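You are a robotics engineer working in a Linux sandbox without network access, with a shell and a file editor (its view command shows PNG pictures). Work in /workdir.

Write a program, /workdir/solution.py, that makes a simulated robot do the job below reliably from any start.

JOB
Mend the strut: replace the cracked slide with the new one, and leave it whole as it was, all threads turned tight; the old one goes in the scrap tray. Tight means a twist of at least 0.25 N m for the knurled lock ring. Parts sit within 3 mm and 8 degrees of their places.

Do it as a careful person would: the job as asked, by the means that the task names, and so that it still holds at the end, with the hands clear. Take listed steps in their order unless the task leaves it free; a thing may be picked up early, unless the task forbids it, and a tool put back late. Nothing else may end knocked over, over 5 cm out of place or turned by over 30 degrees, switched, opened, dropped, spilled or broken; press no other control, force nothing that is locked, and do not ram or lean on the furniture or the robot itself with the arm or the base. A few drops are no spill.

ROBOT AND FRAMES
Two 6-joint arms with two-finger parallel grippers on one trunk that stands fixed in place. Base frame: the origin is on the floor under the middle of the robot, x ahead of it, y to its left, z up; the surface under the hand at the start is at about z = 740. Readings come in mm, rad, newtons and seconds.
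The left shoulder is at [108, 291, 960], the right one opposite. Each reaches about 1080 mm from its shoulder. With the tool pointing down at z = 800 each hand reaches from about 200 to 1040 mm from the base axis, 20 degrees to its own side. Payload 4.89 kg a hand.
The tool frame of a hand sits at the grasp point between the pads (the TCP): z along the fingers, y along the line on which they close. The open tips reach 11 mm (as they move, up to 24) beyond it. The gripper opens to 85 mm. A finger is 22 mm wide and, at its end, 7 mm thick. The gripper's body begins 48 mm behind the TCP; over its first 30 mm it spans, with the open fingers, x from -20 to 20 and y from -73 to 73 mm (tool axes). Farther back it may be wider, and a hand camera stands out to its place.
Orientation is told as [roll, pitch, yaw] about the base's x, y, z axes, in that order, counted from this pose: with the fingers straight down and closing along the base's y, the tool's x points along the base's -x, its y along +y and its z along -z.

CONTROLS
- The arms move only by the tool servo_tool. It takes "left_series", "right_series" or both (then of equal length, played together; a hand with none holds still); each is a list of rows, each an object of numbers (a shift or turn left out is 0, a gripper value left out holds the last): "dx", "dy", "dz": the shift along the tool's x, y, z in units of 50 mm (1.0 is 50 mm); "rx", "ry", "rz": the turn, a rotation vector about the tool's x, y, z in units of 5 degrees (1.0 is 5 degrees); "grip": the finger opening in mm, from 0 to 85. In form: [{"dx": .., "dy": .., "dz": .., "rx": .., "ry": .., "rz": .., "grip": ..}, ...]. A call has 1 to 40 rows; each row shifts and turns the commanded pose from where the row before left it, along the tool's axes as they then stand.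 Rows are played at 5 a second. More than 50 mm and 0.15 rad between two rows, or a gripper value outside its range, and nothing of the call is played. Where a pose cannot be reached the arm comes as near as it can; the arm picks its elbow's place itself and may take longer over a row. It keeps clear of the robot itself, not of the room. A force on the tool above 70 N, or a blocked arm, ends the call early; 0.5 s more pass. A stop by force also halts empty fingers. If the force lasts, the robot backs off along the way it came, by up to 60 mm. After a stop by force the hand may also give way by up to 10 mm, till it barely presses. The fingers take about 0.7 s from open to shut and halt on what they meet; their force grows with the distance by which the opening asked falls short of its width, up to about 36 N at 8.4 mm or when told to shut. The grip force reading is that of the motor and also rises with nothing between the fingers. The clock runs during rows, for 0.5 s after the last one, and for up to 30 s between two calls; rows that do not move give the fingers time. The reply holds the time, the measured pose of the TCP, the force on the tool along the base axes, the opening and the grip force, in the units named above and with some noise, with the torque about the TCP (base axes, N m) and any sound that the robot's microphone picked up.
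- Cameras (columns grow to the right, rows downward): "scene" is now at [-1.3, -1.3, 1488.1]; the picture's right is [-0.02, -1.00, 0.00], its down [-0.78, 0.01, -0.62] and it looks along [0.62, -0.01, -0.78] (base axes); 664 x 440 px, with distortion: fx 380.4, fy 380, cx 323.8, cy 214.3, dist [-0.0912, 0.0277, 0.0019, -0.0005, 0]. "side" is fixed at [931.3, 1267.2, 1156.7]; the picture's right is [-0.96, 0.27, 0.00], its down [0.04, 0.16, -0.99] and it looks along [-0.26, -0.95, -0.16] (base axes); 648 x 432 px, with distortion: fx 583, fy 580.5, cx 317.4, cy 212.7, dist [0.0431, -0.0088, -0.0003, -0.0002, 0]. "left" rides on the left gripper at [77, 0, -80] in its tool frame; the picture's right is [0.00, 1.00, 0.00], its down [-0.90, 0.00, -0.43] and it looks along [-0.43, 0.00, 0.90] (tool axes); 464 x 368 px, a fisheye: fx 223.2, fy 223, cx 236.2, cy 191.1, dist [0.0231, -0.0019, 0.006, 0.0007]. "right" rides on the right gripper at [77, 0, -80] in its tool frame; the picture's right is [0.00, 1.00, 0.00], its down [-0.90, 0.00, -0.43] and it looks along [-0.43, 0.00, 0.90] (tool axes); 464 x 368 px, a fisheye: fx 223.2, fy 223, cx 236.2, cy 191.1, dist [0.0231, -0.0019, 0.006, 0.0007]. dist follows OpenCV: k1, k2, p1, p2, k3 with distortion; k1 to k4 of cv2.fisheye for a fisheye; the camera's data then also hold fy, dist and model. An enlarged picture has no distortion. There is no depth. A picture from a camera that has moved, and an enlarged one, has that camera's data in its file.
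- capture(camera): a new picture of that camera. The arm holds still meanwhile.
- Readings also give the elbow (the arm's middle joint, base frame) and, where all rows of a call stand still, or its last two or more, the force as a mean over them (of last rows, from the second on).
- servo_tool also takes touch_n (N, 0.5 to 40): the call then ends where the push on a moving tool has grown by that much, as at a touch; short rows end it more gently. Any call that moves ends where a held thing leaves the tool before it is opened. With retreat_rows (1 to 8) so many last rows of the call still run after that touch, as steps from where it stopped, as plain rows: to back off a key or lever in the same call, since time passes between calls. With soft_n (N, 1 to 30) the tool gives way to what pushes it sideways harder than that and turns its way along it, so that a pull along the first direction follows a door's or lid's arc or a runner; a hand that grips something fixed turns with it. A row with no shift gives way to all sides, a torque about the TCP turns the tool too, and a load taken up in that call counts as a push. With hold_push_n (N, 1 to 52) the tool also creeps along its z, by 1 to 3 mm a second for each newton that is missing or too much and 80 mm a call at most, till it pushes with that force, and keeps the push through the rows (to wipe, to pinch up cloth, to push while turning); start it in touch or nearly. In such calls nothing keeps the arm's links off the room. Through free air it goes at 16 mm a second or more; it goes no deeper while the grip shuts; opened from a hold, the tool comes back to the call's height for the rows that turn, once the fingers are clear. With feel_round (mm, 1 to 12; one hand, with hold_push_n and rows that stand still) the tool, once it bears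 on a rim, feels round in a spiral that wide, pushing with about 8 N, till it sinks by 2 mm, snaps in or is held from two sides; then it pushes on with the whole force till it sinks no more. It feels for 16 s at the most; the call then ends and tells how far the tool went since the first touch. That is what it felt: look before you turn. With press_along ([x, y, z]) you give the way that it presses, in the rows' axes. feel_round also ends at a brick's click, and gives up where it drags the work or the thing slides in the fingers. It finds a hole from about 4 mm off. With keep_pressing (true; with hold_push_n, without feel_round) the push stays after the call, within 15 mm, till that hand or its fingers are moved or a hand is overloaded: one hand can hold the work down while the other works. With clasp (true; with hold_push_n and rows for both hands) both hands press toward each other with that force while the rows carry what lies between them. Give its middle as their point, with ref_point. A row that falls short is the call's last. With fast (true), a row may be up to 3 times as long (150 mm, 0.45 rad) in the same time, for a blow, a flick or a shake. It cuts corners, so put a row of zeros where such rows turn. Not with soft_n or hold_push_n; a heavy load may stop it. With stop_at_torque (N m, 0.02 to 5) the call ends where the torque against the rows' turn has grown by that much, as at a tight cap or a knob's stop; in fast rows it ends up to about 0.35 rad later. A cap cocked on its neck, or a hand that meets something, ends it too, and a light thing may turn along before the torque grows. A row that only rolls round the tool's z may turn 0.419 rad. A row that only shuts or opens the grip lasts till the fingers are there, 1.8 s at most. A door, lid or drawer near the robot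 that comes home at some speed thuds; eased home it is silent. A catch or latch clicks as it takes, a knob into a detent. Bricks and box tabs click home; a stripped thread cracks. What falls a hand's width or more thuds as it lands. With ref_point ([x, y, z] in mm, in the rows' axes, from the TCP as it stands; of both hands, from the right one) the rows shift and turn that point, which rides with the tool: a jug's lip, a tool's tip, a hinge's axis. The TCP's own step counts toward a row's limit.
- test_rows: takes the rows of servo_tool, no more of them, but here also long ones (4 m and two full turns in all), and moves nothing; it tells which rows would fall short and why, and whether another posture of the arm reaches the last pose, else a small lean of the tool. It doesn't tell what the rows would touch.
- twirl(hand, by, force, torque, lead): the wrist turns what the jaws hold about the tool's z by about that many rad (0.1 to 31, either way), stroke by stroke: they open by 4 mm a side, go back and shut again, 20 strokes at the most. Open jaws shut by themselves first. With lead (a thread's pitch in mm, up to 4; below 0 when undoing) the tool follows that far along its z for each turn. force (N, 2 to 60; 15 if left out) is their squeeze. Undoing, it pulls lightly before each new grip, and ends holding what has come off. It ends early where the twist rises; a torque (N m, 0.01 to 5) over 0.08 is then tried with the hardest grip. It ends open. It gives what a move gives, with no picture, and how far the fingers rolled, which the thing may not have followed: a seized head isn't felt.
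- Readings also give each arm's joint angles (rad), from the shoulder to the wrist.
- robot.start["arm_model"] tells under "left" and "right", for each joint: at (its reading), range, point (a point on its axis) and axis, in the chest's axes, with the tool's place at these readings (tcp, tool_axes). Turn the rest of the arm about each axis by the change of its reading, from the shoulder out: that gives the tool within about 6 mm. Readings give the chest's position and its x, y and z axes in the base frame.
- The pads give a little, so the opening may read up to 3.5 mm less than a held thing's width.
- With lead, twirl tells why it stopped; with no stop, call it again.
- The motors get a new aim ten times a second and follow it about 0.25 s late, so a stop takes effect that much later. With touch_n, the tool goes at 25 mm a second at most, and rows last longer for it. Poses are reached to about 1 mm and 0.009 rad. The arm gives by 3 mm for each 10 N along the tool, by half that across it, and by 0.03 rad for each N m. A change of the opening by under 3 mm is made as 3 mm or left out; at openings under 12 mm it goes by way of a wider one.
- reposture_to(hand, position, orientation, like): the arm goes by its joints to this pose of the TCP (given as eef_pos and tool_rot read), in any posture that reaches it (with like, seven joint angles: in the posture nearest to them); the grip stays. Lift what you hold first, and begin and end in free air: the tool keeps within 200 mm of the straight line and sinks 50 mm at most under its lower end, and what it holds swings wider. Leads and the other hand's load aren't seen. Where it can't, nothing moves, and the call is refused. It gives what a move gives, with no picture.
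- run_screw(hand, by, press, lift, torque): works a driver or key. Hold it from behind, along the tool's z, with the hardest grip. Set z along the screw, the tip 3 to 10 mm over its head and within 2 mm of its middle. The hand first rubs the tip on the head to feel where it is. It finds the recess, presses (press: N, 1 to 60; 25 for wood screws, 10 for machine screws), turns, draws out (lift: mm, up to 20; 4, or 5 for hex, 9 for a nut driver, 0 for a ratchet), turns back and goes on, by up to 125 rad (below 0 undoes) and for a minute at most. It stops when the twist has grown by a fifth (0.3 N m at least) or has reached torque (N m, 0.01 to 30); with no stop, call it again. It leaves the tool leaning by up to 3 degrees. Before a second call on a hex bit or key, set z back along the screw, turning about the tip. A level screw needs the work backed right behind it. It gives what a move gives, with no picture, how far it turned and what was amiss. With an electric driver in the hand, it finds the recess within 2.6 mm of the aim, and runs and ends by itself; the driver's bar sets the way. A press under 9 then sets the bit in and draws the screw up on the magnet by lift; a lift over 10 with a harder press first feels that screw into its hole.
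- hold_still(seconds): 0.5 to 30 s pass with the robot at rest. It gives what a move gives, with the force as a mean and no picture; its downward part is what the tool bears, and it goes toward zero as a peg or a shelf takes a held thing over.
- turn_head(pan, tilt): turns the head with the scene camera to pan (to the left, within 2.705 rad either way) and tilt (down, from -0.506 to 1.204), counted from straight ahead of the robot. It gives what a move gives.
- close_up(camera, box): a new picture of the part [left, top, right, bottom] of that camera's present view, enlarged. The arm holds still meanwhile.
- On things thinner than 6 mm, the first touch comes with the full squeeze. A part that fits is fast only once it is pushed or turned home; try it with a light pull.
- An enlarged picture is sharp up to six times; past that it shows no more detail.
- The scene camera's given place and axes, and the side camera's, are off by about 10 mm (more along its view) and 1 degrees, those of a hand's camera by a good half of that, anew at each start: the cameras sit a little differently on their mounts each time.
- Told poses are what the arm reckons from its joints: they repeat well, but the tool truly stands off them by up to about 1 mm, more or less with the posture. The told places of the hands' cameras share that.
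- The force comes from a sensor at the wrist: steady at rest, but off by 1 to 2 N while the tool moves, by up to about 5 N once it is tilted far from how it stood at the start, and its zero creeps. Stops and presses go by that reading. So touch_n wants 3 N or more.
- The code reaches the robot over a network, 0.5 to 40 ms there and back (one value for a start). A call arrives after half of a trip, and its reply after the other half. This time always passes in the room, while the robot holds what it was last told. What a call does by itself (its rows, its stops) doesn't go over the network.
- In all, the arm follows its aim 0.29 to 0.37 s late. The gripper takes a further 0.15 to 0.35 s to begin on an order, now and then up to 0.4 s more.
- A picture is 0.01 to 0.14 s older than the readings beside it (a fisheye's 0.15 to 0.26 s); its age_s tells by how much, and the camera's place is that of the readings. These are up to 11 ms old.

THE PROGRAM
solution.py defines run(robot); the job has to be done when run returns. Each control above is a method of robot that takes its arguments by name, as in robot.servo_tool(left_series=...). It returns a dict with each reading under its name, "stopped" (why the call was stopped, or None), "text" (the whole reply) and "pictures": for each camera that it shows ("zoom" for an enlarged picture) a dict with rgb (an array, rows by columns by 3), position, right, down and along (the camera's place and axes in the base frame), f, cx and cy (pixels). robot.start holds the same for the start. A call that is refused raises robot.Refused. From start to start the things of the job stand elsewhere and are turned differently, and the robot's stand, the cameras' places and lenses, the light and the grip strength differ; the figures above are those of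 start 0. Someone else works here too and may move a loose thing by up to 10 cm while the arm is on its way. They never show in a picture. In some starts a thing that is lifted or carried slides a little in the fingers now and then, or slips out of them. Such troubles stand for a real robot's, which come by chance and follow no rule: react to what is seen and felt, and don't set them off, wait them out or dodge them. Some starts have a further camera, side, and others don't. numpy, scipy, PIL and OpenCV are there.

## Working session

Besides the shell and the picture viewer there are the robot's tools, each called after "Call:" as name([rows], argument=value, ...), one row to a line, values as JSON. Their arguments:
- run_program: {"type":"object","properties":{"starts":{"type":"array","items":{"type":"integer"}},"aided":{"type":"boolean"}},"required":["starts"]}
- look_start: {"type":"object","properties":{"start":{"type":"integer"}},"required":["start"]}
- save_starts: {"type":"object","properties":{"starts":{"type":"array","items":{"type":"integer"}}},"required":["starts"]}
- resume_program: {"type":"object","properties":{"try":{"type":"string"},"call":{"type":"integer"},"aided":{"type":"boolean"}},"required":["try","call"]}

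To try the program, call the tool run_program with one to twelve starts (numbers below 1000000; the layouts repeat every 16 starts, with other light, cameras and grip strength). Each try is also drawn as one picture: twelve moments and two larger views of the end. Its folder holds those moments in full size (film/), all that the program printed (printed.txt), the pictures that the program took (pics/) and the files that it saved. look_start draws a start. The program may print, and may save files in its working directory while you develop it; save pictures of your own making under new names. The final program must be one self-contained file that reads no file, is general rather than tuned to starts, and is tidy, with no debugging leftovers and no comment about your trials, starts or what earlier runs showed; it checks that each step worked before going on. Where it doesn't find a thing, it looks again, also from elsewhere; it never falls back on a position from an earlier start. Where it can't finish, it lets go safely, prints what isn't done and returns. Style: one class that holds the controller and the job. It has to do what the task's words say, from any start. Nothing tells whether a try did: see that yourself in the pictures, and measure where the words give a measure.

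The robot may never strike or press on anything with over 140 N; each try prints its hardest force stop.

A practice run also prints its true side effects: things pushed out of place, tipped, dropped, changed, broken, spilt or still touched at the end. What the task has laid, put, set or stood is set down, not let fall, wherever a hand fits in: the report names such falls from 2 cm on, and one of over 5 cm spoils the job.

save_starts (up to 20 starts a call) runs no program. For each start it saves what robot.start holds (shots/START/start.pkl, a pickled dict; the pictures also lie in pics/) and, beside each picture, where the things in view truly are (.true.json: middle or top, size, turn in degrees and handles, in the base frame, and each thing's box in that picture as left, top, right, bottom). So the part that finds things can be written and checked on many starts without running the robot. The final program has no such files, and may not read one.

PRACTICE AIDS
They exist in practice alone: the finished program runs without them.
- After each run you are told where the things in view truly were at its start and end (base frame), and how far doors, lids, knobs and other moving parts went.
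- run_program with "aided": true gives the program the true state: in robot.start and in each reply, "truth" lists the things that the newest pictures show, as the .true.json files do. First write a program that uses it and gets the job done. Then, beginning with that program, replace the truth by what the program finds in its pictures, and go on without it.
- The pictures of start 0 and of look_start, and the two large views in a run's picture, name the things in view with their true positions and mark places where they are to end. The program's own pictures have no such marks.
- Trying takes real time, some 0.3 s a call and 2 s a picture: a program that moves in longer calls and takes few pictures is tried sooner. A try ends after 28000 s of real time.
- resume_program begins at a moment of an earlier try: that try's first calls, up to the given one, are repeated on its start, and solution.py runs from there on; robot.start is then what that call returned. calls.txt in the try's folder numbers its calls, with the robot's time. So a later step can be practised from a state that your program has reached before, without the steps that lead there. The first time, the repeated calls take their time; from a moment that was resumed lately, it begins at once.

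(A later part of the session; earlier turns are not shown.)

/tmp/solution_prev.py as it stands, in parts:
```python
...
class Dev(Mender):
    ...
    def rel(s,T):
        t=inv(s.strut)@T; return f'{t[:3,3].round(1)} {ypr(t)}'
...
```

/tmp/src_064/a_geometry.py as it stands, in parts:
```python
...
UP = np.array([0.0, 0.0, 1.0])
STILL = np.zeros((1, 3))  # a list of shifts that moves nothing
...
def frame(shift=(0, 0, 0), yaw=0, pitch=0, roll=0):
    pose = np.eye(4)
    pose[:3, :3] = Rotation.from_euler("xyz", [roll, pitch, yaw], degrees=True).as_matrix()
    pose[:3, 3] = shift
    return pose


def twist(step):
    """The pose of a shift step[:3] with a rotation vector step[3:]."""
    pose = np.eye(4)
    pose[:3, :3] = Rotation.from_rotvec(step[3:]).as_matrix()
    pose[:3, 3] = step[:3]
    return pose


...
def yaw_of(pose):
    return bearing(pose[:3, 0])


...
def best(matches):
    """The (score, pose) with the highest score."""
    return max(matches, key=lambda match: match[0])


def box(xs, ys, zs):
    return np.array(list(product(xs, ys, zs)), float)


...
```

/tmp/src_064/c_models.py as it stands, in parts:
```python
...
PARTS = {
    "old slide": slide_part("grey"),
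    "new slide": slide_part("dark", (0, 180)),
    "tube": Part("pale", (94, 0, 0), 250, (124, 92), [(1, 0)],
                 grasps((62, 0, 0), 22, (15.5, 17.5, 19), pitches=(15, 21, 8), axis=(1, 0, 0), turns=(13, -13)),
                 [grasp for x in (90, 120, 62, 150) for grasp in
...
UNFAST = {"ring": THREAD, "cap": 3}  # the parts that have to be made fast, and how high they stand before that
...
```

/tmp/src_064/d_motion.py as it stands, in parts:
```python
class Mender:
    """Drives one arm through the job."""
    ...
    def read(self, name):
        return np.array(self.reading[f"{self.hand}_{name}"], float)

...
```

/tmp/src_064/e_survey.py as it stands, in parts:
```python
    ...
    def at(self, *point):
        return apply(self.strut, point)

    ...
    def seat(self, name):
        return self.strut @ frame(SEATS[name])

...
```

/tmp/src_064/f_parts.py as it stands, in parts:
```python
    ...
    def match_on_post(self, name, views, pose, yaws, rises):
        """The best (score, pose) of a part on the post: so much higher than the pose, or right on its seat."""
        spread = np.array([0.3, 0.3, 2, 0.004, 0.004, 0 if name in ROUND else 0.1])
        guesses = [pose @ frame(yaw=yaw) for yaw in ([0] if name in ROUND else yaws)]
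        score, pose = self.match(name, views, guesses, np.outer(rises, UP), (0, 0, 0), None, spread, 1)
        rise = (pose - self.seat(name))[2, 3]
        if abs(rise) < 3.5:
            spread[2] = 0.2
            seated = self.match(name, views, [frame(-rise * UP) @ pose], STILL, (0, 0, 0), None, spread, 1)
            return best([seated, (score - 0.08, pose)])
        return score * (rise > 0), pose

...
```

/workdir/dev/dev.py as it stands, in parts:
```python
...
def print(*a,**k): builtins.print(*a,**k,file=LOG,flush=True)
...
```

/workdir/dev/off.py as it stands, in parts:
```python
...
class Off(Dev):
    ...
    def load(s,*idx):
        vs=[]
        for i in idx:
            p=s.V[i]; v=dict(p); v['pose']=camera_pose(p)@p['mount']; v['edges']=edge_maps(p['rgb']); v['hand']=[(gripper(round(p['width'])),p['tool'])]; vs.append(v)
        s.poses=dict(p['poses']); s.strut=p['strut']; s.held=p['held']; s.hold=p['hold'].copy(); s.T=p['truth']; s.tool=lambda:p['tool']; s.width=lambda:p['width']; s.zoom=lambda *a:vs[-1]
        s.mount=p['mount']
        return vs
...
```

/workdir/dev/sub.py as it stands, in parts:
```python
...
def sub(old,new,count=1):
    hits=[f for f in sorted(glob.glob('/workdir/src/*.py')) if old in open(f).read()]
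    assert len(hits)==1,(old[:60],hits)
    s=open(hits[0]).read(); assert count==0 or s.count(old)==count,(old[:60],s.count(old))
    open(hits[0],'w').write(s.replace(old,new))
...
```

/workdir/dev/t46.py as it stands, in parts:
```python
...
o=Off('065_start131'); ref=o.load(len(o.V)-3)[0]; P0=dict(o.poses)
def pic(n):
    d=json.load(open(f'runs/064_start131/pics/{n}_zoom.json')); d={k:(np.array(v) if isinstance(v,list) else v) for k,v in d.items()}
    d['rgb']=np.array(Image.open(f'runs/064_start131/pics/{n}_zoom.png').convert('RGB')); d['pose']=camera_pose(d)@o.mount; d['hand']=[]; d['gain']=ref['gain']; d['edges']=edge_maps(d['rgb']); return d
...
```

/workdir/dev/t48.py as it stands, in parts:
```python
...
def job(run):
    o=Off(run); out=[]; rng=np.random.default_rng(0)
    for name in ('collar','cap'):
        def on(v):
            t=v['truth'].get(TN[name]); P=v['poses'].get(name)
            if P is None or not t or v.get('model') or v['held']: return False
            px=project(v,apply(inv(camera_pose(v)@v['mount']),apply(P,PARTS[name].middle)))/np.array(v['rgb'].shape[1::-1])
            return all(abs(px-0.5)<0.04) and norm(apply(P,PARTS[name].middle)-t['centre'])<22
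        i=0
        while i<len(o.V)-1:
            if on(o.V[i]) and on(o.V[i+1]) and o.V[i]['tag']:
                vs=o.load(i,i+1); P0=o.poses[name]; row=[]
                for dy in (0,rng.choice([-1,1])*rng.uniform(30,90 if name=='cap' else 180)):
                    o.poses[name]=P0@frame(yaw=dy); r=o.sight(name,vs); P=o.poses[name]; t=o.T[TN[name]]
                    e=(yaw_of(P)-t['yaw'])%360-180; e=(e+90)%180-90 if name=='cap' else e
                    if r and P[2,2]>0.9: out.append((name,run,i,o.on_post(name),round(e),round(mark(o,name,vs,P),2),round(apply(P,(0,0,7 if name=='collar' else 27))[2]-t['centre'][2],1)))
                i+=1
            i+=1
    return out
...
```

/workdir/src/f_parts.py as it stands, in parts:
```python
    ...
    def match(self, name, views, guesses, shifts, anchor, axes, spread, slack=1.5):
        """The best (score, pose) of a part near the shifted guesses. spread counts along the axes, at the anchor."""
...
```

```bash
cd /workdir && cat src/b_vision.py
```

```text
# ---------------------------------------------------------------- vision

BINS = 12


def project(lens, points):
    """Pixels of points given in a camera's own frame."""
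    x, y, z = np.moveaxis(points, -1, 0)
    if lens.get("model") == "fisheye":
        off = np.hypot(x, y) + 1e-9
        angle = np.arctan2(off, z)
        gain = angle * np.polyval([*lens["dist"][::-1], 1], np.minimum(angle, 1.6) ** 2) / off
        a, b = x * gain, y * gain
    else:
        a, b = x / np.maximum(z, 1), y / np.maximum(z, 1)
        if "dist" in lens:
            k1, k2, p1, p2, k3 = lens["dist"]
            r2 = np.minimum(a * a + b * b, 4)
            gain = np.polyval([k3, k2, k1, 1], r2)
            a, b = (a * gain + 2 * p1 * a * b + p2 * (r2 + 2 * a * a),
                    b * gain + 2 * p2 * a * b + p1 * (r2 + 2 * b * b))
    return np.stack([lens["cx"] + lens["f"] * a, lens["cy"] + lens.get("fy", lens["f"]) * b], -1)


def camera_pose(picture):
    pose = np.eye(4)
    axes = np.c_[picture["right"], picture["down"], picture["along"]]
    pose[:3, :3] = Rotation.from_matrix(axes).as_matrix()
    pose[:3, 3] = picture["position"]
    return pose


def edge_maps(rgb):
    """Edge points to a fraction of a pixel, and per direction the distance to the nearest and its number."""
    image = cv2.GaussianBlur(np.log(rgb.astype(np.float32) + 60), (0, 0), 1.2)
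    gx, gy = (cv2.Sobel(image, cv2.CV_32F, k, 1 - k, scale=1 / 8) for k in (1, 0))
    xx, yy, xy = (gx * gx).mean(2), (gy * gy).mean(2), (gx * gy).mean(2)
    strength = np.sqrt((xx + yy + np.hypot(xx - yy, 2 * xy)) / 2)
    angle = np.arctan2(2 * xy, xx - yy) / 2
    cols, rows = np.meshgrid(*(np.arange(n, dtype=np.float32) for n in strength.shape[::-1]))
    far_before, before, after, far_after = (
        cv2.remap(strength, cols + s * np.cos(angle), rows + s * np.sin(angle), cv2.INTER_LINEAR, borderValue=1e3)
        for s in (-3.5, -1, 1, 3.5))
    floor = np.clip(3.5 * np.percentile(strength, 35), 0.009, 0.02)
    ridge = (strength >= before) & (strength > after) & (strength > 1.4 * np.minimum(far_before, far_after) + floor)
    _, piece, facts, _ = cv2.connectedComponentsWithStats(ridge.astype(np.uint8))
    ridge &= facts[piece, cv2.CC_STAT_AREA] >= 7
    slide = (after - before) / np.maximum(2 * (2 * strength - before - after), 1e-9)
    places = np.dstack([cols + slide * np.cos(angle), rows + slide * np.sin(angle)])
    distances, nearest = [], []
    for k in range(BINS):
        chosen = ridge & (np.abs(np.sin(angle - k * np.pi / BINS)) < 0.3)
        chosen[0, 0] = True
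        distance, label = cv2.distanceTransformWithLabels((~chosen).astype(np.uint8), cv2.DIST_L2, 5,
                                                          labelType=cv2.DIST_LABEL_PIXEL)
        distances.append(distance)
        nearest.append(np.flatnonzero(chosen).astype(np.int32)[label - 1])
    return places.reshape(-1, 2), np.array(distances), np.array(nearest)


def outline(view, body, pose, others, most=500):
    """The visible edge points of a posed shape: their numbers and their normals in the picture."""
    eye = view["pose"][:3, 3]
    facing = np.einsum("nfk,nk->nf", body.faces, apply(inv(pose), eye) - body.points) > 0
    index = np.flatnonzero((facing[:, 0] != facing[:, 1]) | (body.sharp & facing[:, 0]))
    to_camera = inv(view["pose"]) @ pose
    pixels = project(view, apply(to_camera, body.points[index]))
    index = index[((pixels > 3) & (pixels < np.array(view["rgb"].shape[1::-1]) - 4)).all(1)]
    index = index[::len(index) // (2 * most) + 1]
    index = index[~hidden(apply(pose, body.points[index]), eye, [(body, pose), *others, *view["hand"]])]
    ends = [project(view, apply(to_camera, body.points[index] + s * body.tangents[index])) for s in (-0.2, 0.2)]
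    along = ends[1] - ends[0]
    length = norm(along, axis=1)
    keep = length > 0.3 * np.median(length) if len(index) else np.zeros(0, bool)
    return index[keep], (along[keep] / length[keep, None])[:, ::-1] * [1, -1]


def lookup(view, pixels, normals, table):
    bins = np.round(np.arctan2(normals[:, 1], normals[:, 0]) * BINS / np.pi).astype(int) % BINS
    cols, rows = np.moveaxis(np.clip(pixels.round(), 0, np.array(table.shape[:0:-1]) - 1).astype(int), -1, 0)
    return table[bins, rows, cols]


def edge_scores(views, body, pose, others, shifts, slack, colour=None, most=120):
    """For each shift of the pose, the share of its outline that has an edge within about slack mm, by that colour."""
    total, count = np.zeros(len(shifts)), 0
    for view in views:
        index, normals = outline(view, body, pose, others, most)
        back = inv(view["pose"])
        points = apply(back @ pose, body.points[index])
        width = np.maximum(slack * view["f"] / norm(points, axis=1), 1.5)
        pixels = project(view, points + (shifts @ back[:3, :3].T)[:, None])
        hits = np.exp(-0.5 * (lookup(view, pixels, normals, view["edges"][1]) / width) ** 2)
        if colour:
            hits *= 0.3 + 0.7 * lookup(view, pixels, normals, spread_colour(view, colour))
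        total += hits.sum(1)
        count += len(index)
    return total / max(count, 20)


def refine(views, body, pose, others, spread, pivot, slack=2.0, mount_spread=np.zeros(6)):
    """Draws a shape's outline onto the edges in the views.

    spread tells how far the pose may be off along and about the axes of the pivot (mm, rad), mount_spread the
    same for the camera on its mount. Returns the pose and the correction of the mount.
    """
    scale = np.r_[spread, mount_spread]
    state = np.zeros(12)
    lever = inv(pivot) @ pose
    for width in np.geomspace(slack, 0.25, 6):
        posed = [dict(view, pose=view["pose"] @ twist(state[6:])) for view in views]
        outlines = [outline(view, body, pivot @ twist(state[:6]) @ lever, others) for view in posed]
        for _ in range(3):
            matrix, vector = np.eye(12), -state / np.maximum(scale, 1e-9)
            for view, (index, normals) in zip(views, outlines):
                to_camera = inv(view["pose"] @ twist(state[6:])) @ pivot @ twist(state[:6])
                own = apply(lever, body.points[index])
                points = apply(to_camera, own)
                pixels = project(view, points)
                found = view["edges"][0][lookup(view, pixels, normals, view["edges"][2])]
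                per_mm = view["f"] / norm(points, axis=1)
                miss = norm(found - pixels, axis=1) / np.maximum(width * per_mm, 1.2)
                weight = np.exp(-0.25 * miss ** 2) / np.maximum(0.6 * per_mm, 1.5) / np.sqrt(1 + len(index) / 200)
                pull = np.stack([((project(view, points + 0.01 * e) - pixels) * normals).sum(1) / 0.01
                                 for e in np.eye(3)], 1)
                own_pull = pull @ to_camera[:3, :3]
                rows = np.c_[own_pull, np.cross(own, own_pull), -pull, -np.cross(points, pull)]
                rows *= scale * weight[:, None]
                matrix += rows.T @ rows
                vector += rows.T @ (weight * ((found - pixels) * normals).sum(1))
            state += scale * np.linalg.solve(matrix, vector)
    return pivot @ twist(state[:6]) @ lever, twist(state[6:])


def balance(rgb):
    """The gains that give the green bench mat its usual colour in a camera's pictures."""
    pixels = cv2.blur(rgb, (3, 3)).reshape(-1, 3).astype(float)
    light = pixels.sum(1)
    r, g, b = pixels.T / (light + 30)
    green = (g - r > 0.035) & (g - b > 0.005) & (light > 120)
    if green.sum() < 500:
        return np.ones(3)
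    lit = green & (np.abs(light / np.percentile(light[green], 65) - 1) < 0.1)
    return [105, 129, 116] / np.median(pixels[lit], axis=0)


def colours(view):
    """How much each pixel looks like each kind of surface, from 0 to 1."""
    if "colours" in view:
        return view["colours"]
    image = cv2.GaussianBlur((view["rgb"] * view["gain"]).astype(np.float32), (0, 0), 0.7)
    r, g, b = np.moveaxis(image, 2, 0) / (image.sum(2) + 30)
    light = image.sum(2) / 350

    def over(value, level, blur=0.04):
        return np.clip((value - level) / blur + 0.5, 0, 1)

    green = over(g - r, 0.03, 0.03) * over(g - b, -0.005, 0.03)
    plain = (1 - green) * over(0.09, np.maximum(np.abs(r - b), np.abs(r - g)))
    kinds = {
        "mat": green * over(light, 0.25, 0.1),
        "wood": over(r - b, 0.08) * over(r - g, 0.02) * over(0.17, r - g) * over(0.17, g - b),
        "gold": over(g - b, 0.15) * over(r - g, -0.02),
        "blue": over(b - r, 0.11) * over(b - g, 0.07),
        "red": over(r - g, 0.2, 0.08) * over(0.08, g - b),
        "pale": plain * over(light, 0.8, 0.3),
        "grey": plain * over(light, 0.45, 0.2),
        "light": np.log(light + 0.04),
        "dark": np.maximum(over(0.27, light, 0.1), plain * over(0.8, light, 0.2)) * over(0.1, np.abs(r - b))}
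    view["colours"] = dict(kinds, ground=np.maximum(kinds["mat"], kinds["red"]), dull=1 - kinds["pale"])
    return view["colours"]


def spread_colour(view, colour):
    """A table for lookup that tells where a colour is within about a millimetre."""
    size = 2 * max(2, round(view["f"] / 160)) + 1
    near = cv2.dilate(colours(view)[colour], np.ones((size, size), np.uint8))
    return np.broadcast_to(near, (BINS, *near.shape))


def unoccluded(view, things):
    """A mask of the picture without the things, the gripper and a fisheye's black corners."""
    mask = np.ones(view["rgb"].shape[:2], np.uint8)
    for body, pose in [*view["hand"], *things]:
        for solid in body.solids:
            corners = solid.corners if len(solid.corners) > 16 else (solid.corners[:, None] + solid.corners) / 2
            seen = apply(inv(view["pose"]) @ pose, corners.reshape(-1, 3))
            if (seen[:, 2] > 0).any():
                pixels = np.clip(project(view, seen[seen[:, 2] > 0]), -4e3, 4e3).astype(np.int32)
                cv2.fillConvexPoly(mask, cv2.convexHull(pixels), 0)
    if view.get("model") == "fisheye":
        rows, cols = np.indices(mask.shape)
        mask[np.hypot(cols - view["cx"], rows - view["cy"]) > 1.03 * view["f"]] = 0
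    return mask.astype(np.float32)


def colour_at(views, colour, grid, things=()):
    """For each view and place of the grid how much it shows that colour there; NaN where the place is out of sight."""
    layers = []
    for view in views:
        seen = apply(inv(view["pose"]), grid)
        pixels = np.where(seen[..., 2:] > 20, project(view, seen), -9).astype(np.float32)
        value, valid = (cv2.remap(image, pixels, None, cv2.INTER_LINEAR)
                        for image in (colours(view)[colour], unoccluded(view, things)))
        layers.append(np.where(valid > 0.99, value, np.nan))
    return np.array(layers)


def seen_mean(values):
    return np.nansum(values, 0) / np.maximum(np.isfinite(values).sum(0), 1)


def patches(mask):
    """The rims of a map's patches, without thin lines. Small outlines are filled: polished parts show little else."""
    for rim in cv2.findContours(mask, cv2.RETR_LIST, cv2.CHAIN_APPROX_SIMPLE)[0]:
        if cv2.minEnclosingCircle(rim)[1] < 14:
            cv2.fillConvexPoly(mask, cv2.convexHull(rim), 1)
    mask = cv2.morphologyEx(cv2.morphologyEx(mask, cv2.MORPH_OPEN, np.ones((3, 3))), cv2.MORPH_CLOSE, np.ones((7, 7)))
    return cv2.findContours(mask, cv2.RETR_EXTERNAL, cv2.CHAIN_APPROX_NONE)[0]


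def plane_grid(centre, reach, cell):
    steps = np.arange(-(reach // cell), reach // cell + 1) * cell
    return np.stack(np.meshgrid(steps, steps, [0], indexing="ij"), -1)[:, :, 0] + np.asarray(centre, float)


def sweep(views, pattern, centre, reach, yaws, cell=5, keep=1, things=()):
    """The likeliest (score, pose) of a pattern on the bench; a pattern lists a thing's (colour, height, places)."""
    pad = int(max(norm(places, axis=1).max() for _, _, places in pattern) / cell) + 1
    grid = plane_grid(centre, reach + pad * cell, cell)
    size = len(grid) - 2 * pad
    maps = [seen_mean(colour_at(views, colour, grid + [0, 0, height], things)) for colour, height, _ in pattern]
    scores, best_yaw = np.zeros((size, size)), np.zeros((size, size))
    for yaw in yaws:
        score = np.ones((size, size))
        for layer, (_, _, places) in zip(maps, pattern):
            offsets = np.round(places @ frame(yaw=yaw)[:2, :2].T / cell).astype(int) + pad
            score *= 0.1 + sum(layer[i:i + size, j:j + size] for i, j in offsets) / len(offsets)
        best_yaw[score > scores] = yaw
        scores = np.maximum(scores, score)
    grid, found = grid[pad:-pad, pad:-pad], []
    for _ in range(keep):
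        top = np.unravel_index(scores.argmax(), scores.shape)
        found.append((scores[top] ** (1 / len(pattern)) - 0.1, frame(grid[top], best_yaw[top])))
        scores[norm(grid - grid[top], axis=2) < 35] = 0
    return found
```

```bash
cd /workdir && cat dev/t46.py; grep -n "collar" src/c_models.py; sed -n 1,60p src/c_models.py
```

```text
exec(open('dev/off.py').read())
from PIL import Image
o=Off('065_start131'); ref=o.load(len(o.V)-3)[0]; P0=dict(o.poses)
def pic(n):
    d=json.load(open(f'runs/064_start131/pics/{n}_zoom.json')); d={k:(np.array(v) if isinstance(v,list) else v) for k,v in d.items()}
    d['rgb']=np.array(Image.open(f'runs/064_start131/pics/{n}_zoom.png').convert('RGB')); d['pose']=camera_pose(d)@o.mount; d['hand']=[]; d['gain']=ref['gain']; d['edges']=edge_maps(d['rgb']); return d
ims=[]
for name,pair in (('collar',(509,511)),('collar',(855,857)),('collar',(859,861)),('collar',(1058,1060)),('collar',(1062,1064)),('pin',(514,516)),('pin',(863,865))):
    o.poses=dict(P0); vs=[pic(n) for n in pair]; print(pair); o.T={}; print(o.sight(name,vs),o.rel(o.poses[name]),o.sits_right.__func__(type('X',(),dict(poses=o.poses,doubted=set(),seat=o.seat))(),name))
    if len(ims)<4: ims+=[cv2.resize(overlay(v,[(SHAPES[name],o.poses[name])],sc=1),(640,640)) for v in vs]
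cv2.imwrite('view/a.png',np.vstack([np.hstack(ims[:2]),np.hstack(ims[2:4])])[...,::-1])
8:         "pin": (30, 0, 68), "spacer": (0, 0, 82), "collar": (0, 0, 104), "ring": (0, 0, 118), "cap": (0, 0, 140)}
27:    "collar": [rod(15.5, 0, 14), rod(12.5, -0.1, 14.1), box((-36, -15.5), (-2.9, 2.9), (0.3, 13.7))],
36:STACK = ["old slide", "tube", "pin", "spacer", "collar", "ring", "cap"]
110:    "collar": Part("pale", (-10, 0, 7), 85, (110, 152), [(0, 0), *product((-20, 60, 90), (90, -90))],


# ---------------------------------------------------------------- the things

BENCH = 740
FAR_EDGE = -340  # of the bench, in the strut's frame; the arms stay on this side of it
SEATS = {"stand": (0, 0, 0), "old slide": (0, 0, 52), "new slide": (0, 0, 52), "tube": (30, 0, 68),
         "pin": (30, 0, 68), "spacer": (0, 0, 82), "collar": (0, 0, 104), "ring": (0, 0, 118), "cap": (0, 0, 140)}
SLIDE = [rod(16.8, 0, 30), rod(12.5, -0.1, 30.1),
         *[rod(3.6, y, y + 5.05, axis=1, at=(30, 0, 16)) for y in (-9.65, 4.6)],
         box((16.8, 43.9), (4.7, 9.55), (0.5, 29.3)), box((16.8, 43.9), (-9.55, -4.7), (0.5, 29.3)),
         box((16.8, 44), (-9.4, 9.4), (0.4, 6.5))]
BODIES = {
    "stand": [box((-60, 260), (-50, 50), (0, 11.8)), box((-24.5, 24.5), (-29.6, 29.6), (12, 38)),
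              rod(11, 38, 158.5), lathe([(11, 158.5), (9, 162.3)]), rod(14, 46, 52),
              box((180, 238.6), (-19.7, 19.7), (12, 57)), box((231, 238.6), (-19.7, 19.7), (57, 71.8)),
              box((180, 230.8), (12, 19.7), (57, 69)), box((180, 230.8), (-19.7, -12), (57, 69)),
              *[rod(4, 11.8, 12.2, at=(x, y, 0)) for x in (-48, 248) for y in (-38, 38)],
              *[rod(3.8, 38, 38.5, at=(x, y, 0)) for x in (-17, 17) for y in (-22, 22)]],
    "old slide": SLIDE,
    "new slide": SLIDE,
    "tube": [box((-11.8, 17), (-3.85, 3.85), (-9.9, 9.9)), lathe([(11, 17), (13.8, 21), (13.8, 46), (11, 50)], axis=0),
             rod(11, 50, 200, axis=0), rod(3.5, -4, 4, axis=1)],
    "pin": [lathe([(1.6, -15), (3, -13), (3, 10)], axis=1), rod(8.1, 10, 13.1, axis=1, sides=8),
            rod(5.5, 13.1, 20, axis=1), lathe([(8.1, 20), (8.1, 35.1), (7, 36.2)], axis=1, sides=8)],
    "spacer": [lathe([(14.6, 0), (15.1, 1.5), (15.1, 20.8), (14.6, 22.3)]), rod(12.4, -0.1, 22.4)],
    "collar": [rod(15.5, 0, 14), rod(12.5, -0.1, 14.1), box((-36, -15.5), (-2.9, 2.9), (0.3, 13.7))],
    "ring": [rod(18.4, 0, 16), rod(12.5, -0.1, 16.1)],
    "cap": [rod(15.35, 0, 25), lathe([(15.35, 25), (11, 29.2)]), box((-9.6, 9.6), (-3.9, 3.9), (29.2, 54))],
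    "tray": [box((-75, 75), (-60, 60), (0, 4)), *[box((-75, 75), (y, y + 3), (0, 30)) for y in (-60, 57)],
             *[box((x, x + 3), (-60, 60), (0, 30)) for x in (-75, 72)]],
    "leaflet": [np.vstack([box((-210, 210), (0, -193), [0]), box((-210, 210), (-140, -193), [265])])],
}
SHAPES = {name: shape(*bodies, spacing=1 if name not in ("tray", "leaflet") else 3) for name, bodies in BODIES.items()}
SHAPES["tube"] = shape(*BODIES["tube"], most=30)  # its polished shaft mirrors the mat and must not outweigh the tongue
STACK = ["old slide", "tube", "pin", "spacer", "collar", "ring", "cap"]
MENDED = ["new slide", *STACK[1:]]
WHOLE = shape(*[corners + SEATS[name] for name in ["stand", *STACK] for corners in BODIES[name]])
UPRIGHTS = shape(*BODIES["stand"][1:])


def places(xs, ys):
    return np.array(list(product(xs, ys)), float)


def circle(radius, count=12):
    return rod(radius, 0, 0, sides=count)[:count, :2]


PATTERNS = {
    "stand": [("blue", 34, places((-19, 0, 19), (-23, 23))), ("gold", 126, circle(9, 6)), ("dark", 160, circle(6, 6)),
              ("wood", 12, places((-48, 70, 110, 150, 200, 248), (-40, 40))),
              ("mat", 0, np.vstack([places(range(-40, 260, 50), (-68, 68)), places((-80, 285), (-30, 0, 30))]))],
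    "tray": [("red", 28, np.vstack([places((-70, 70), range(-50, 51, 25)), places(range(-50, 51, 25), (-55, 55))])),
             ("red", 5, places((-40, 0, 40), (-25, 25))),
             ("mat", 20, np.vstack([places((-92, 92), (-40, 0, 40)), places((-50, 0, 50), (-77, 77))]))],
    "leaflet": [("pale", 10, places(range(-200, 201, 25), [-5])),
                ("pale", 130, places((-202, -105, 0, 105, 202), [-66])),
                ("pale", 255, places(range(-200, 201, 25), [-129])),
                ("mat", 0, places(range(-200, 201, 25), [14])), ("mat", 0, places((-228, 228), (-5, -25)))],
```

```bash
cd /workdir && cat > dev/t49.py <<'EOF'
exec(open('dev/t46.py').read().split('ims=[]')[0])
Off.match_on_post=Mender.match_on_post; Off.sight=Mender.sight; o.doubted=set()
rng=np.random.default_rng(1); M0=o.mount.copy(); S0=o.strut.copy()
for pair in ((509,511),(1058,1060)):
    V=[pic(n) for n in pair]
    for k in range(8):
        dm=twist(rng.normal(0,1,6)*[.3,.3,.5,.001,.001,.001]); ds=frame(rng.normal(0,1,3)*[.4,.4,.4]); o.strut=ds@S0
        o.poses={n:ds@p for n,p in P0.items()}; o.poses['collar']=o.poses['collar']@frame(yaw=rng.normal(0,1.5))
        vs=[dict(v,pose=v['pose']@dm) for v in V]
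        name='collar'; pose=o.poses[name]; step=400/PARTS[name].size
        pose = frame(o.at(0, 0, 0) * [1, 1, 0] + UP * pose[2, 3], yaw_of(pose))
        spread = np.array([0.3, 0.3, 2, 0.004, 0.004, 0.1])
        guesses=[pose@frame(yaw=y) for y in np.arange(-4,5)*step]
        s1,p1=o.match(name,vs,guesses,np.outer(np.arange(-6,6.5),UP),(0,0,0),None,spread,1)
        g2=[frame(UP * (o.seat(name) - g)[2, 3]) @ g for g in [p1,*guesses]]
        s2,p2=o.match(name,vs,g2,STILL,(0,0,0),None,spread*[1,1,.1,1,1,1],1)
        s3,p3=o.match(name,vs,g2,box((-1,0,1),(-1,0,1),[0]),(0,0,0),None,spread*[2,2,.1,1,1,1],1)
        print(pair,round(s1,2),o.rel(p1),'|',round(s2,2),o.rel(p2),'|',round(s3,2),o.rel(p3))
EOF
time python3 dev/t49.py
```

```text
(509, 511) 0.73 [  0.3   0.  108.7] [ 0.   0.  -0.1] | 0.54 [  0.7   0.  104. ] [ 2.1  0.1 -0.1] | 0.62 [  0.9  -1.2 104.1] [-1.4  0.1 -0.1]
(509, 511) 0.78 [  0.1   0.  106. ] [ 0.1  0.  -0. ] | 0.75 [  0.2  -0.1 104.1] [ 0.1  0.1 -0.1] | 0.75 [  0.2  -0.4 104. ] [-0.6  0.1 -0.1]
(509, 511) 0.77 [  0.1   0.1 103.3] [ 0.8  0.  -0. ] | 0.74 [  0.1   0.1 104. ] [ 0.7  0.  -0. ] | 0.75 [  0.1   0.2 104. ] [ 0.9 -0.  -0. ]
(509, 511) 0.61 [ -0.2   0.3 104.4] [-2.  0. -0.] | 0.63 [ -0.3   0.4 104. ] [-1.6  0.  -0. ] | 0.64 [ -0.4   0.7 104. ] [-1.1  0.  -0. ]
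(509, 511) 0.78 [  0.1   0.  103.9] [ 0.4  0.  -0. ] | 0.79 [  0.1   0.  104. ] [ 0.4  0.  -0. ] | 0.78 [  0.1   0.  104. ] [ 0.4  0.  -0. ]
(509, 511) 0.73 [ -0.2   0.1 106.2] [-0.  0. -0.] | 0.68 [ -0.  -0. 104.] [ 0.2  0.  -0.1] | 0.71 [ -0.   -0.9 104. ] [-1.7  0.  -0.1]
(509, 511) 0.75 [  0.    0.  107.2] [ 0.6  0.  -0. ] | 0.65 [  0.2  -0.1 104.1] [ 1.9  0.1 -0.1] | 0.73 [  0.3  -1.2 104.1] [-1.1  0.1 -0.1]
(509, 511) 0.68 [ -0.2   0.3 105.7] [-1.4  0.  -0. ] | 0.66 [ -0.    0.2 104. ] [-1.2  0.1 -0.1] | 0.68 [ -0.   -0.3 104. ] [-2.4  0.  -0.1]
(1058, 1060) 0.83 [  0.1   0.3 104.8] [-0.3  0.1 -0. ] | 0.83 [  0.2   0.4 104.1] [-0.2  0.1 -0. ] | 0.83 [  0.3   0.3 104.1] [-0.5  0.1 -0. ]
(1058, 1060) 0.82 [ -0.    0.2 104.5] [-0.3  0.1 -0. ] | 0.82 [  0.1   0.3 104.1] [-0.3  0.1 -0. ] | 0.82 [  0.1   0.4 104.1] [-0.2  0.2  0. ]
(1058, 1060) 0.8 [  0.1   0.3 104.1] [-0.5  0.1 -0. ] | 0.81 [  0.1   0.4 104. ] [-0.4  0.1 -0. ] | 0.81 [  0.2   0.3 104. ] [-0.6  0.1 -0. ]
(1058, 1060) 0.83 [ -0.   -0.3 104.3] [0.1 0.1 0. ] | 0.83 [  0.   -0.4 104. ] [-0.2  0.2  0. ] | 0.83 [  0.   -0.4 104. ] [-0.2  0.1 -0. ]
(1058, 1060) 0.8 [ -0.6   0.4 105.3] [-0.7  0.  -0. ] | 0.76 [ -0.5   0.7 104.1] [-0.5  0.1  0. ] | 0.75 [ -0.5   0.9 104.1] [-0.3  0.1  0. ]
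(1058, 1060) 0.82 [ -0.    0.1 104.2] [-0.2  0.1 -0. ] | 0.82 [ -0.    0.1 104. ] [-0.2  0.1 -0. ] | 0.82 [ -0.    0.2 104. ] [ 0.1  0.1 -0. ]
(1058, 1060) 0.83 [  0.3  -0.3 104. ] [ 0.2  0.1 -0. ] | 0.83 [  0.3  -0.3 104. ] [ 0.2  0.1 -0. ] | 0.84 [  0.3  -0.6 104. ] [-0.4  0.1 -0. ]
(1058, 1060) 0.81 [  0.1   0.1 105.6] [-0.1  0.1 -0. ] | 0.8 [  0.4   0.2 104.1] [-0.3  0.1 -0. ] | 0.8 [  0.5   0.4 104.1] [0.1 0.1 0. ]
real	0m16.559s
user	0m15.938s
sys	0m0.279s
```

```bash
cd /workdir && nproc && cp /tmp/src_064/f_parts.py src/f_parts.py && cat > /tmp/e.py <<'EOF'
exec(open('dev/sub.py').read())
sub('''        if abs(rise) < 3.5:
            spread[2] = 0.2
            seated = self.match(name, views, [frame(-rise * UP) @ pose], STILL, (0, 0, 0), None, spread, 1)
            return best([seated, (score - 0.08, pose)])
''','''        clamped = "ring" in self.fast and name not in UNFAST
        if abs(rise) < 3.5 or clamped:
            spread[2] = 0.2
            seated = self.match(name, views, [frame(-rise * UP) @ pose], STILL, (0, 0, 0), None, spread, 1)
            return seated if clamped else best([seated, (score - 0.08, pose)])
''')
EOF
python3 /tmp/e.py; grep -n "^FOUND\|^SURE\|FOUND, \|^UNFAST\|^SYMMETRY\|^ROUND\|^LENGTHWISE" src/*.py; sed -i 's/o.doubted=set()/o.doubted=set(); o.fast={"ring"}/' dev/t47.py; time python3 dev/t47.py; ls runs | tr '\n' ' ' | tail -c 2500; ls runs/*/views.pkl | wc -l
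```

```text
2
src/c_models.py:118:ROUND = ("spacer", "ring")
src/c_models.py:119:SYMMETRY = {"spacer": 5, "ring": 5, "cap": 180}  # turns about their axis that don't show
src/c_models.py:120:LENGTHWISE = {"tube": 0, "pin": 1}  # the axis of the parts that lie on their side
src/c_models.py:127:UNFAST = {"ring": THREAD, "cap": 3}  # the parts that have to be made fast, and how high they stand before that
src/c_models.py:135:SURE = 0.5      # the share of a part's outline that leaves no doubt
src/c_models.py:136:FOUND = 0.3     # the share of a part's outline that has to show
(509, 511) ['ok', 'ok', 'ok', 'ok', 'ok', 'ok', 'ok', 'ok', 'ok', 'ok', 'ok', 'ok', 'ok', 'ok', 'ok', 'ok']
(855, 857) ['ok', 'ok', 'ok', 'ok', 'ok', 'ok', 'ok', 'gone', 'gone', 'ok', 'ok', 'ok', 'ok', 'ok', 'ok', 'ok']
(1058, 1060) ['ok', 'ok', 'ok', 'ok', 'ok', 'ok', 'ok', 'ok', 'ok', 'ok', 'ok', 'ok', 'ok', 'ok', 'ok', 'ok']
002_start15 003_start1 004_start0 005_start0 006_start0 007_start0 008_start9 009_start9 010_start9 011_start9 012_start0 013_start0 014_start9 015_start9 016_start9 018_start0 018_start1 019_start9 020_start0 020_start1 020_start2 020_start9 021_start9 022_start9 023_start0 023_start1 023_start2 023_start3 023_start5 023_start6 024_start3 025_start3 026_start1 026_start2 026_start5 026_start6 027_start6 028_start6 029_start1 029_start10 029_start2 029_start4 029_start7 029_start8 030_start10 031_start10 032_start10 033_start10 034_start4 035_start4 036_start4 037_start0 037_start11 037_start12 037_start13 037_start14 037_start2 037_start3 037_start9 038_start14 039_start1 039_start10 039_start11 039_start13 039_start15 039_start17 039_start18 039_start4 039_start5 039_start6 039_start7 039_start8 040_start13 041_start4 042_start4 043_start17 043_start36 043_start37 043_start38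 043_start39 043_start40 043_start41 043_start42 043_start43 043_start44 043_start45 043_start46 044_start40 045_start40 046_start17 047_start17 048_start47 048_start48 048_start49 048_start50 048_start51 048_start52 048_start53 048_start54 048_start55 048_start56 049_start50 049_start57 049_start58 049_start59 049_start60 049_start61 049_start62 049_start63 049_start64 049_start65 050_start63 051_start50 051_start57 051_start58 051_start59 051_start60 051_start61 051_start62 051_start65 052_start57 052_start58 052_start59 052_start61 052_start62 052_start65 053_start57 053_start58 053_start61 053_start62 054_start66 054_start67 054_start68 054_start69 054_start70 054_start71 054_start72 054_start73 054_start74 054_start75 055_start76 055_start77 055_start78 055_start79 055_start80 055_start81 055_start82 055_start83 055_start84 055_start85 056_start66 056_start69 056_start77 056_start79 057_start86 057_start87 057_start88 057_start89 057_start90 057_start91 057_start92 057_start93 057_start94 057_start95 058_start93 059_start100 059_start101 059_start104 059_start110 059_start96 059_start97 059_start98 059_start99 060_start98 061_start100 062_start112 062_start113 062_start114 062_start115 062_start116 062_start117 062_start118 062_start119 062_start120 062_start121 063_start112 064_start122 064_start123 064_start124 064_start125 064_start126 064_start127 064_start128 064_start129 064_start130 064_start131 065_start128 065_start131 065_start132 065_start133 132
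real	0m20.915s
user	0m20.133s
sys	0m0.262s
```

```bash
cd /workdir && sed -n 60,140p src/c_models.py; sed -n 228,256p src/f_parts.py; cat dev/dev.py
```

```text
                ("mat", 0, places(range(-200, 201, 25), [14])), ("mat", 0, places((-228, 228), (-5, -25)))],
}
BAR = [*[("pale", places([x], (-6, 6))) for x in range(-90, 91, 36)],  # the tube's pattern, without heights
       *[("dull", places([x], [0])) for x in (-118, 118)],
       *[("dull", places((x, x + 25, x + 50), [y])) for x in (-65, 15) for y in (-18, 18)]]


# ---------------------------------------------------------------- the arm

DOWN = np.diag([-1.0, 1.0, -1.0, 1.0])


def grasps(point, width, depths, yaws=(0,), pitches=(0,), axis=UP, turns=(0,)):
    """Grasps in a part's frame that pinch the point, so deep between the fingers, also turned about the part's axis."""
    tools = [frame(point, yaw, pitch) @ DOWN @ frame((0, 0, -depth))
             for pitch, depth, yaw in product(pitches, depths, yaws)]
    return [Grasp(turned(tool, np.zeros(3), np.array(axis), turn), width) for tool in tools for turn in turns]


def around(step):
    return sorted(range(-180, 180, step), key=abs)


def both_ways(*yaws):
    return list(dict.fromkeys((sign * yaw + half) % 360 for yaw in yaws for sign in (1, -1) for half in (0, 180)))


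def pinches(point, width, yaws=around(18)):
    """Grasps from all sides, for a part that lies the wrong way."""
    return [grasp for depth in (20, 13) for grasp in grasps(point, width, [depth], yaws, around(12))]


def slide_part(colour, *rests):
    return Part(colour, (13, 0, 15), 90, (150, 150), [(0, 0), (9.5, 90), (9.5, -90), *rests],
                grasps((34, 0, 19), 19.2, [12], pitches=(25, 18, 32)),
                pinches((0, 0, 15), 33.6, both_ways(0, 13, 26)) + pinches((13.5, 0, 15), 61, both_ways(90, 78, 66)))


PARTS = {
    "old slide": slide_part("grey"),
    "new slide": slide_part("dark", (0, 180)),
    "tube": Part("pale", (94, 0, 0), 250, (124, 92), [(1, 0)],
                 grasps((62, 0, 0), 22, (15.5, 17.5, 19), pitches=(15, 21, 8), axis=(1, 0, 0), turns=(13, -13)),
                 [grasp for x in (90, 120, 62, 150) for grasp in
                  grasps((x, 0, 0), 22, (15.5, 19), (0, 180), (0, 15, -15), (1, 0, 0), range(-100, 101, 10))]),
    "pin": Part("gold", (0, 14, 0), 80, (-30, 104), [(0, 0), (0, -90)],
                [grasp for y in (28, 32) for grasp in grasps((0, y, 0), 15.2, [21.5], [-90], (-15, -8, -22))],
                pinches((0, 26, 0), 15.2, (90, -90))),
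    "spacer": Part("pale", (0, 0, 11), 70, (-92, 100), [(0, 0), (0, 90)],
                   grasps((0, 0, 16), 29.6, [18.5], around(30)), pinches((0, 0, 11), 29.6)),
    "collar": Part("pale", (-10, 0, 7), 85, (110, 152), [(0, 0), *product((-20, 60, 90), (90, -90))],
                   grasps((0, 0, 7), 30.5, [18.5], (0, 180, 30, -30, 150, -150)),
                   pinches((0, 0, 7), 30.5, both_ways(0, 18, 36, 54)) + pinches((-10, 0, 7), 51.5, (90, -90))),
    "ring": Part("gold", (0, 0, 8), 70, (40, 152), [(0, 0), (0, 90)],
                 grasps((0, 0, 8), 38, [16.5], around(30)), pinches((0, 0, 10), 38)),
    "cap": Part("dark", (0, 0, 24), 90, (-62, 160), [(0, 0), *[(pitch, 90) for pitch in (0, 30, -30, 60, -60, 90)]],
                grasps((0, 0, 13), 30.5, [13], around(30)), pinches((0, 0, 15), 30.5)),
}
ROUND = ("spacer", "ring")
SYMMETRY = {"spacer": 5, "ring": 5, "cap": 180}  # turns about their axis that don't show
LENGTHWISE = {"tube": 0, "pin": 1}  # the axis of the parts that lie on their side
SAG = frame(roll=-3.5)  # of the pin in its holes
PERCH = frame((3.8, 0, 0), pitch=-4.2)  # of the tube when its far end stays on the cradle's rim
SKEW = 20       # of the tube to the fork while the tongue's corner finds the slot
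POST_TOP = 162
PITCH = 1.5     # of the ring's thread
THREAD = 4      # how far above its seat the ring is free of the thread
UNFAST = {"ring": THREAD, "cap": 3}  # the parts that have to be made fast, and how high they stand before that
TIGHT = 0.36    # N m, with a margin over what the job asks
GAPE = 14       # how much wider than a part the fingers open
LEAN = 38       # how far the hand may lean when it sets a part down
HOVER = 60      # how high above a grasp the hand stops to look
BEARINGS = (180, 155, 130, 105)  # from the post, for carrying parts up and down beside it
CELL = 2.5      # of the map of the bench
MAP = 560       # how far it reaches from the post
SURE = 0.5      # the share of a part's outline that leaves no doubt
FOUND = 0.3     # the share of a part's outline that has to show


def resting(name, rest):
    """A part's pose when it lies on the plane z = 0 with that (pitch, roll) and has its middle over the origin."""
    def floor_at(self, point):
        """How high above the mat a thing rests there."""
        return max(SHAPES[name].solids[0].corners[:, 2].max() * within(SHAPES[name], self.poses[name], point)
                   for name in ("stand", "tray") if name in self.poses)

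    def below(self, name):
        """The parts that have to be on the strut before this one."""
        slide = "old slide" if self.on_strut("old slide") else "new slide"
        return [] if "slide" in name else [slide, *STACK[1:STACK.index(name)]]

    def look_in_hand(self):
        """Measures how the part sits between the fingers. Returns the picture."""
        name, tool = self.held, self.tool()
        pose, anchor = tool @ self.hold, apply(inv(self.hold), (0, 0, 15))
        focus, size = close_range(name)
        views = [self.zoom(apply(pose, focus), size)]
        axes, rolls, spread = tool.copy(), [0], np.array([0.6, 0.4, 0.4, 0.004, 0.008, 0.006])
        if name in LENGTHWISE:
            along = pose[:3, LENGTHWISE[name]]
            axes[:3, :3] = Rotation.align_vectors([along, tool[:3, 1]], np.eye(3)[:2])[0].as_matrix()
            anchor = anchor * np.eye(3)[LENGTHWISE[name]]
            rolls, spread[3:5] = range(-18, 19, 6), (0.06, 0.02)
        pinched = apply(pose, anchor)
        guesses = [turned(pose, pinched, axes[:3, 0], roll) for roll in rolls]
        kept, pose = self.match(name, views, guesses, STILL, anchor, axes, spread, 1)
        guesses = [turned(pose, pinched, tool[:3, 1], pitch) for pitch in range(-30, 31, 5)]
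        shifts = box(np.arange(-18, 19, 1.5), [0], np.arange(-27, 22, 1.5)) @ tool[:3, :3].T
        slid, other = self.match(name, views, guesses, shifts, anchor, axes, np.maximum(spread, [3, 0, 3, 0, 0.1, 0]))
        if max(kept, slid) < FOUND:


# ================= dev helpers
import pickle, time, builtins, traceback
LOG=None
ZERO=np.zeros((368,464,3),np.uint8)
def print(*a,**k): builtins.print(*a,**k,file=LOG,flush=True)
np.set_printoptions(precision=2,suppress=True,linewidth=200)
TN={'old slide':'cracked slide','new slide':'new slide','tube':'brace tube','pin':'brace pin','spacer':'spacer sleeve','collar':'strap collar','ring':'knurled lock ring','cap':'eye cap','tray':'scrap tray','leaflet':'strut leaflet'}
def ypr(T): return Rotation.from_matrix(T[:3,:3]).as_euler('xyz',degrees=True)[::-1].round(1)
class Dev(Mender):
    def __init__(s,robot):
        super().__init__(robot); s.views=[]; s.T={}; s.tag=''; s.note(robot.start)
        for f in ('capture','close_up'):
            def wrap(g):
                def h(**k):
                    r=g(**k); s.note(r); return r
                return h
            try: setattr(robot,f,wrap(getattr(robot,f)))
            except Exception as e: print('nowrap',e)
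    def note(s,r):
        for t in r.get('truth',[]) or []:
            if 'centre' in t: s.T[t['name']]=t
    def view(s,picture):
        v=super().view(picture)
        with open('views.pkl','ab') as f: pickle.dump(dict(picture,tool=s.tool(),width=s.width(),tag=s.tag,mount=s.mount,gain=s.gain,poses=dict(s.poses),held=s.held,hold=s.hold,truth=dict(s.T),strut=s.strut),f)
        return v
    def truth(s,*names):
        for n in names:
            t=s.T.get(TN[n])
            if t: print('   T',n,apply(inv(s.strut),t['centre']).round(1),round((t['yaw']-s.heading())%360-180,1),t['tilt'])
    def rel(s,T):
        t=inv(s.strut)@T; return f'{t[:3,3].round(1)} {ypr(t)}'
    def log(s,tag):
        r=s.reading
        extra=[l for l in r['text'].split('\n') if not l.startswith(('t:','left','right','chest','head','truth','stops so'))]
        print(f"{r['t']:.1f} {tag}: p",s.rel(s.tool()@DOWN) if s.strut is not None else '','F',((s.strut[:3,:3].T if s.strut is not None else np.eye(3))@s.read('ft_force')).round(1),'Mz',s.read('ft_torque')[2],'w',s.width(),' | '.join(x[:70] for x in extra))
    def save(s): pass
    def match(s,*a):
        r=super().match(*a); s.M=(getattr(s,'M',[])+[r[0]])[-2:]; return r
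    def look_in_hand(s):
        h=s.hold
        try: return super().look_in_hand()
        finally:
            d=untwist(inv(frame((0,0,15)))@s.hold@inv(h)@frame((0,0,15))); d[3:]*=57.3
            if max(s.M)<0.5 or norm(d[:3])>3 or norm(d[3:])>4: print(f'    inhand {s.held}',np.round(s.M,2),d.round(1))
    def sight(s,n,v):
        r=super().sight(n,v)
        if not r: print('    NOT THERE',n)
        elif n in s.poses and s.T.get(TN[n]): print('    sight',n,s.rel(s.poses[n]),s.err(n,s.poses[n]))
        return r
    def hunt(s,n,*a):
        super().hunt(n,*a); print('    HUNT',n,s.rel(s.poses[n]),s.err(n,s.poses[n]))
    def rearrange(s,n):
        print('    rearrange',n); return super().rearrange(n)
    def stroke(s,n,*a):
        r=super().stroke(n,*a)
        if r: print('    STROKE',n)
        return r
    def match_on_post(s,n,*a):
        r=super().match_on_post(n,*a); print(f'    post {n} {r[0]:.2f} {s.rel(r[1])}',s.err(n,r[1])); return r
    def match_loose(s,n,*a):
        r=super().match_loose(n,*a); print(f'    loose {n} {r[0]:.2f} {s.rel(r[1])}',s.err(n,r[1])); return r
    def err(s,n,P):
        t=s.T.get(TN[n]); c={'tube':(94,0,0),'pin':(0,10.7,0),'collar':(-10.3,0,7),'cap':(0,0,27),'old slide':(13.7,0,15),'new slide':(13.7,0,15)}.get(n,PARTS[n].middle)
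        if not t: return ''
        return f"err {(s.strut[:3,:3].T@(apply(P,c)-t['centre'])).round(1)} {(yaw_of(P)-t['yaw'])%360-180:.0f} tilt {t['tilt']}"
    def recover(s):
        s.log('  RECOVER held %s'%s.held); return super().recover()
    def ease(s,goal,force,step):
        r=super().ease(goal,force,step)
        if r>1.5: s.log(f'  ease f{force} short {r:.1f}')
        return r
    def attempt(s,step,name):
        print(f"== {s.reading['t']:.0f}s {step.__name__} {name}"); s.tag=step.__name__+' '+name
        s.states.append(dict(t=s.reading['t'],step=s.tag,hand=s.hand,strut=s.strut,mount=s.mount,gain=s.gain,lens=dict(s.lens,rgb=ZERO),poses=dict(s.poses),room=s.room.astype(np.uint8),bench=s.bench,aim=s.aim,fast=set(s.fast),threaded=s.threaded)); pickle.dump(s.states,open('states.pkl','wb'))
        try: return super().attempt(step,name)
        finally: s.save()
    states=[]
    def restore(s,blob):
        import zlib,base64
        d=pickle.loads(zlib.decompress(base64.b64decode(blob))); d.pop('t'); d.pop('step'); s.__dict__.update(d)
        if s.room.shape[0]==201:
            r=np.zeros((449,449),np.uint8); r[24:425,24:425]=cv2.resize(s.room,(401,401)); s.room=r
            rim=max(cv2.findContours((r>0).astype(np.uint8),cv2.RETR_EXTERNAL,cv2.CHAIN_APPROX_SIMPLE)[0],key=cv2.contourArea)
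            s.bench=cv2.erode(cv2.fillConvexPoly(np.zeros_like(r),cv2.convexHull(rim),1),np.ones((9,9)))
    def play(s,*a,**k):
        try: r=super().play(*a,**k)
        except RuntimeError: s.log('  play LOST '); raise
        t=s.reading['text']
        if 'heard' in t or 'leant' in t or (r and ('touch_n' not in k or 'changed by as much' not in r)): s.log('  play '+str(r)[:110])
        return r

def guarded(m,f):
    global LOG; LOG=open('log.txt','w'); t0=time.process_time()
    try: f()
    except Exception as e: print(traceback.format_exc()); builtins.print('FAILED',repr(e)[:100])
    m.save(); import resource; print('cpu',round(time.process_time()-t0),'t',m.reading['t'],'rss',resource.getrusage(0).ru_maxrss//1024)
def _ms(s,n,*a):
    r=Mender.match_seated(s,n,*a); print(f'    seated {n} {r[0]:.2f} {s.rel(r[1])}',s.err(n,r[1])); return r
Dev.match_seated=_ms
def _th(s,*a):
    r=Mender.twist_home(s,*a); print('    twirl',r,s.reading['stopped']); return r
Dev.twist_home=_th
def _hk(s,*a):
    r=Mender.hook_tongue(s,*a)
    if not r: print('    HOOK MISS')
    return r
Dev.hook_tongue=_hk
```

```bash
cd /workdir && sed -i 's/abs(px-0.5)<0.04/abs(px-0.5)<0.15/; s/o=Off(run); out=\[\]/o=Off(run); o.fast=set(); out=[]/' dev/t48.py && time timeout 400 python3 dev/t48.py $(cd runs; ls -d 065_* 062_start11[2-7] 057_start8[6-9]) 2>&1 | tail -20
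```

```text
collar post right 64 [0.63, 0.67, 0.68, 0.7, 0.71, 0.72, 0.72, 0.72] 0.77 | wrong 62 [0.36, 0.37, 0.4, 0.46, 0.65, 0.76, 0.78, 0.8, 0.82, 0.82]
collar mat right 18 [0.63, 0.67, 0.67, 0.68, 0.68, 0.7, 0.7, 0.71] 0.71 | wrong 19 [0.07, 0.07, 0.08, 0.08, 0.1, 0.1, 0.11, 0.11, 0.12, 0.14]
cap post right 56 [0.77, 0.78, 0.78, 0.78, 0.79, 0.8, 0.8, 0.8] 0.84 | wrong 26 [0.23, 0.24, 0.24, 0.25, 0.25, 0.25, 0.25, 0.25, 0.26, 0.26]
cap mat right 24 [0.73, 0.74, 0.75, 0.77, 0.77, 0.77, 0.77, 0.78] 0.785 | wrong 12 [0.08, 0.08, 0.09, 0.09, 0.09, 0.09, 0.09, 0.1, 0.13, 0.25]
[('collar', '062_start117', 111, np.False_, 0, np.float64(0.7), np.float64(-3.6))]
real	1m21.058s
user	2m32.934s
sys	0m1.718s
```

```bash
cd /workdir && python3 -c "
import pickle
R=pickle.load(open('/tmp/marks.pkl','rb'))
for r in R:
    if abs(r[4])>4 and r[5]>0.3: print(r)
"
```

```text
('collar', '057_start87', 65, np.True_, -164, np.float64(0.65), np.float64(-0.4))
('collar', '057_start88', 65, np.True_, -164, np.float64(0.46), np.float64(-0.7))
('collar', '057_start89', 64, np.True_, -164, np.float64(0.76), np.float64(-0.4))
('collar', '057_start89', 76, np.True_, -178, np.float64(0.33), np.float64(-0.5))
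('collar', '062_start114', 70, np.True_, -155, np.float64(0.35), np.float64(-0.7))
('collar', '062_start114', 115, np.True_, 175, np.float64(0.36), np.float64(-0.7))
('collar', '065_start128', 21, np.True_, 121, np.float64(0.8), np.float64(0.3))
('collar', '065_start128', 105, np.True_, -8, np.float64(0.78), np.float64(0.3))
('collar', '065_start128', 108, np.True_, -16, np.float64(0.82), np.float64(0.3))
('collar', '065_start128', 110, np.True_, -26, np.float64(0.82), np.float64(0.3))
('collar', '065_start131', 77, np.True_, -166, np.float64(0.37), np.float64(-0.8))
('collar', '065_start133', 66, np.True_, -158, np.float64(0.4), np.float64(0.4))
```

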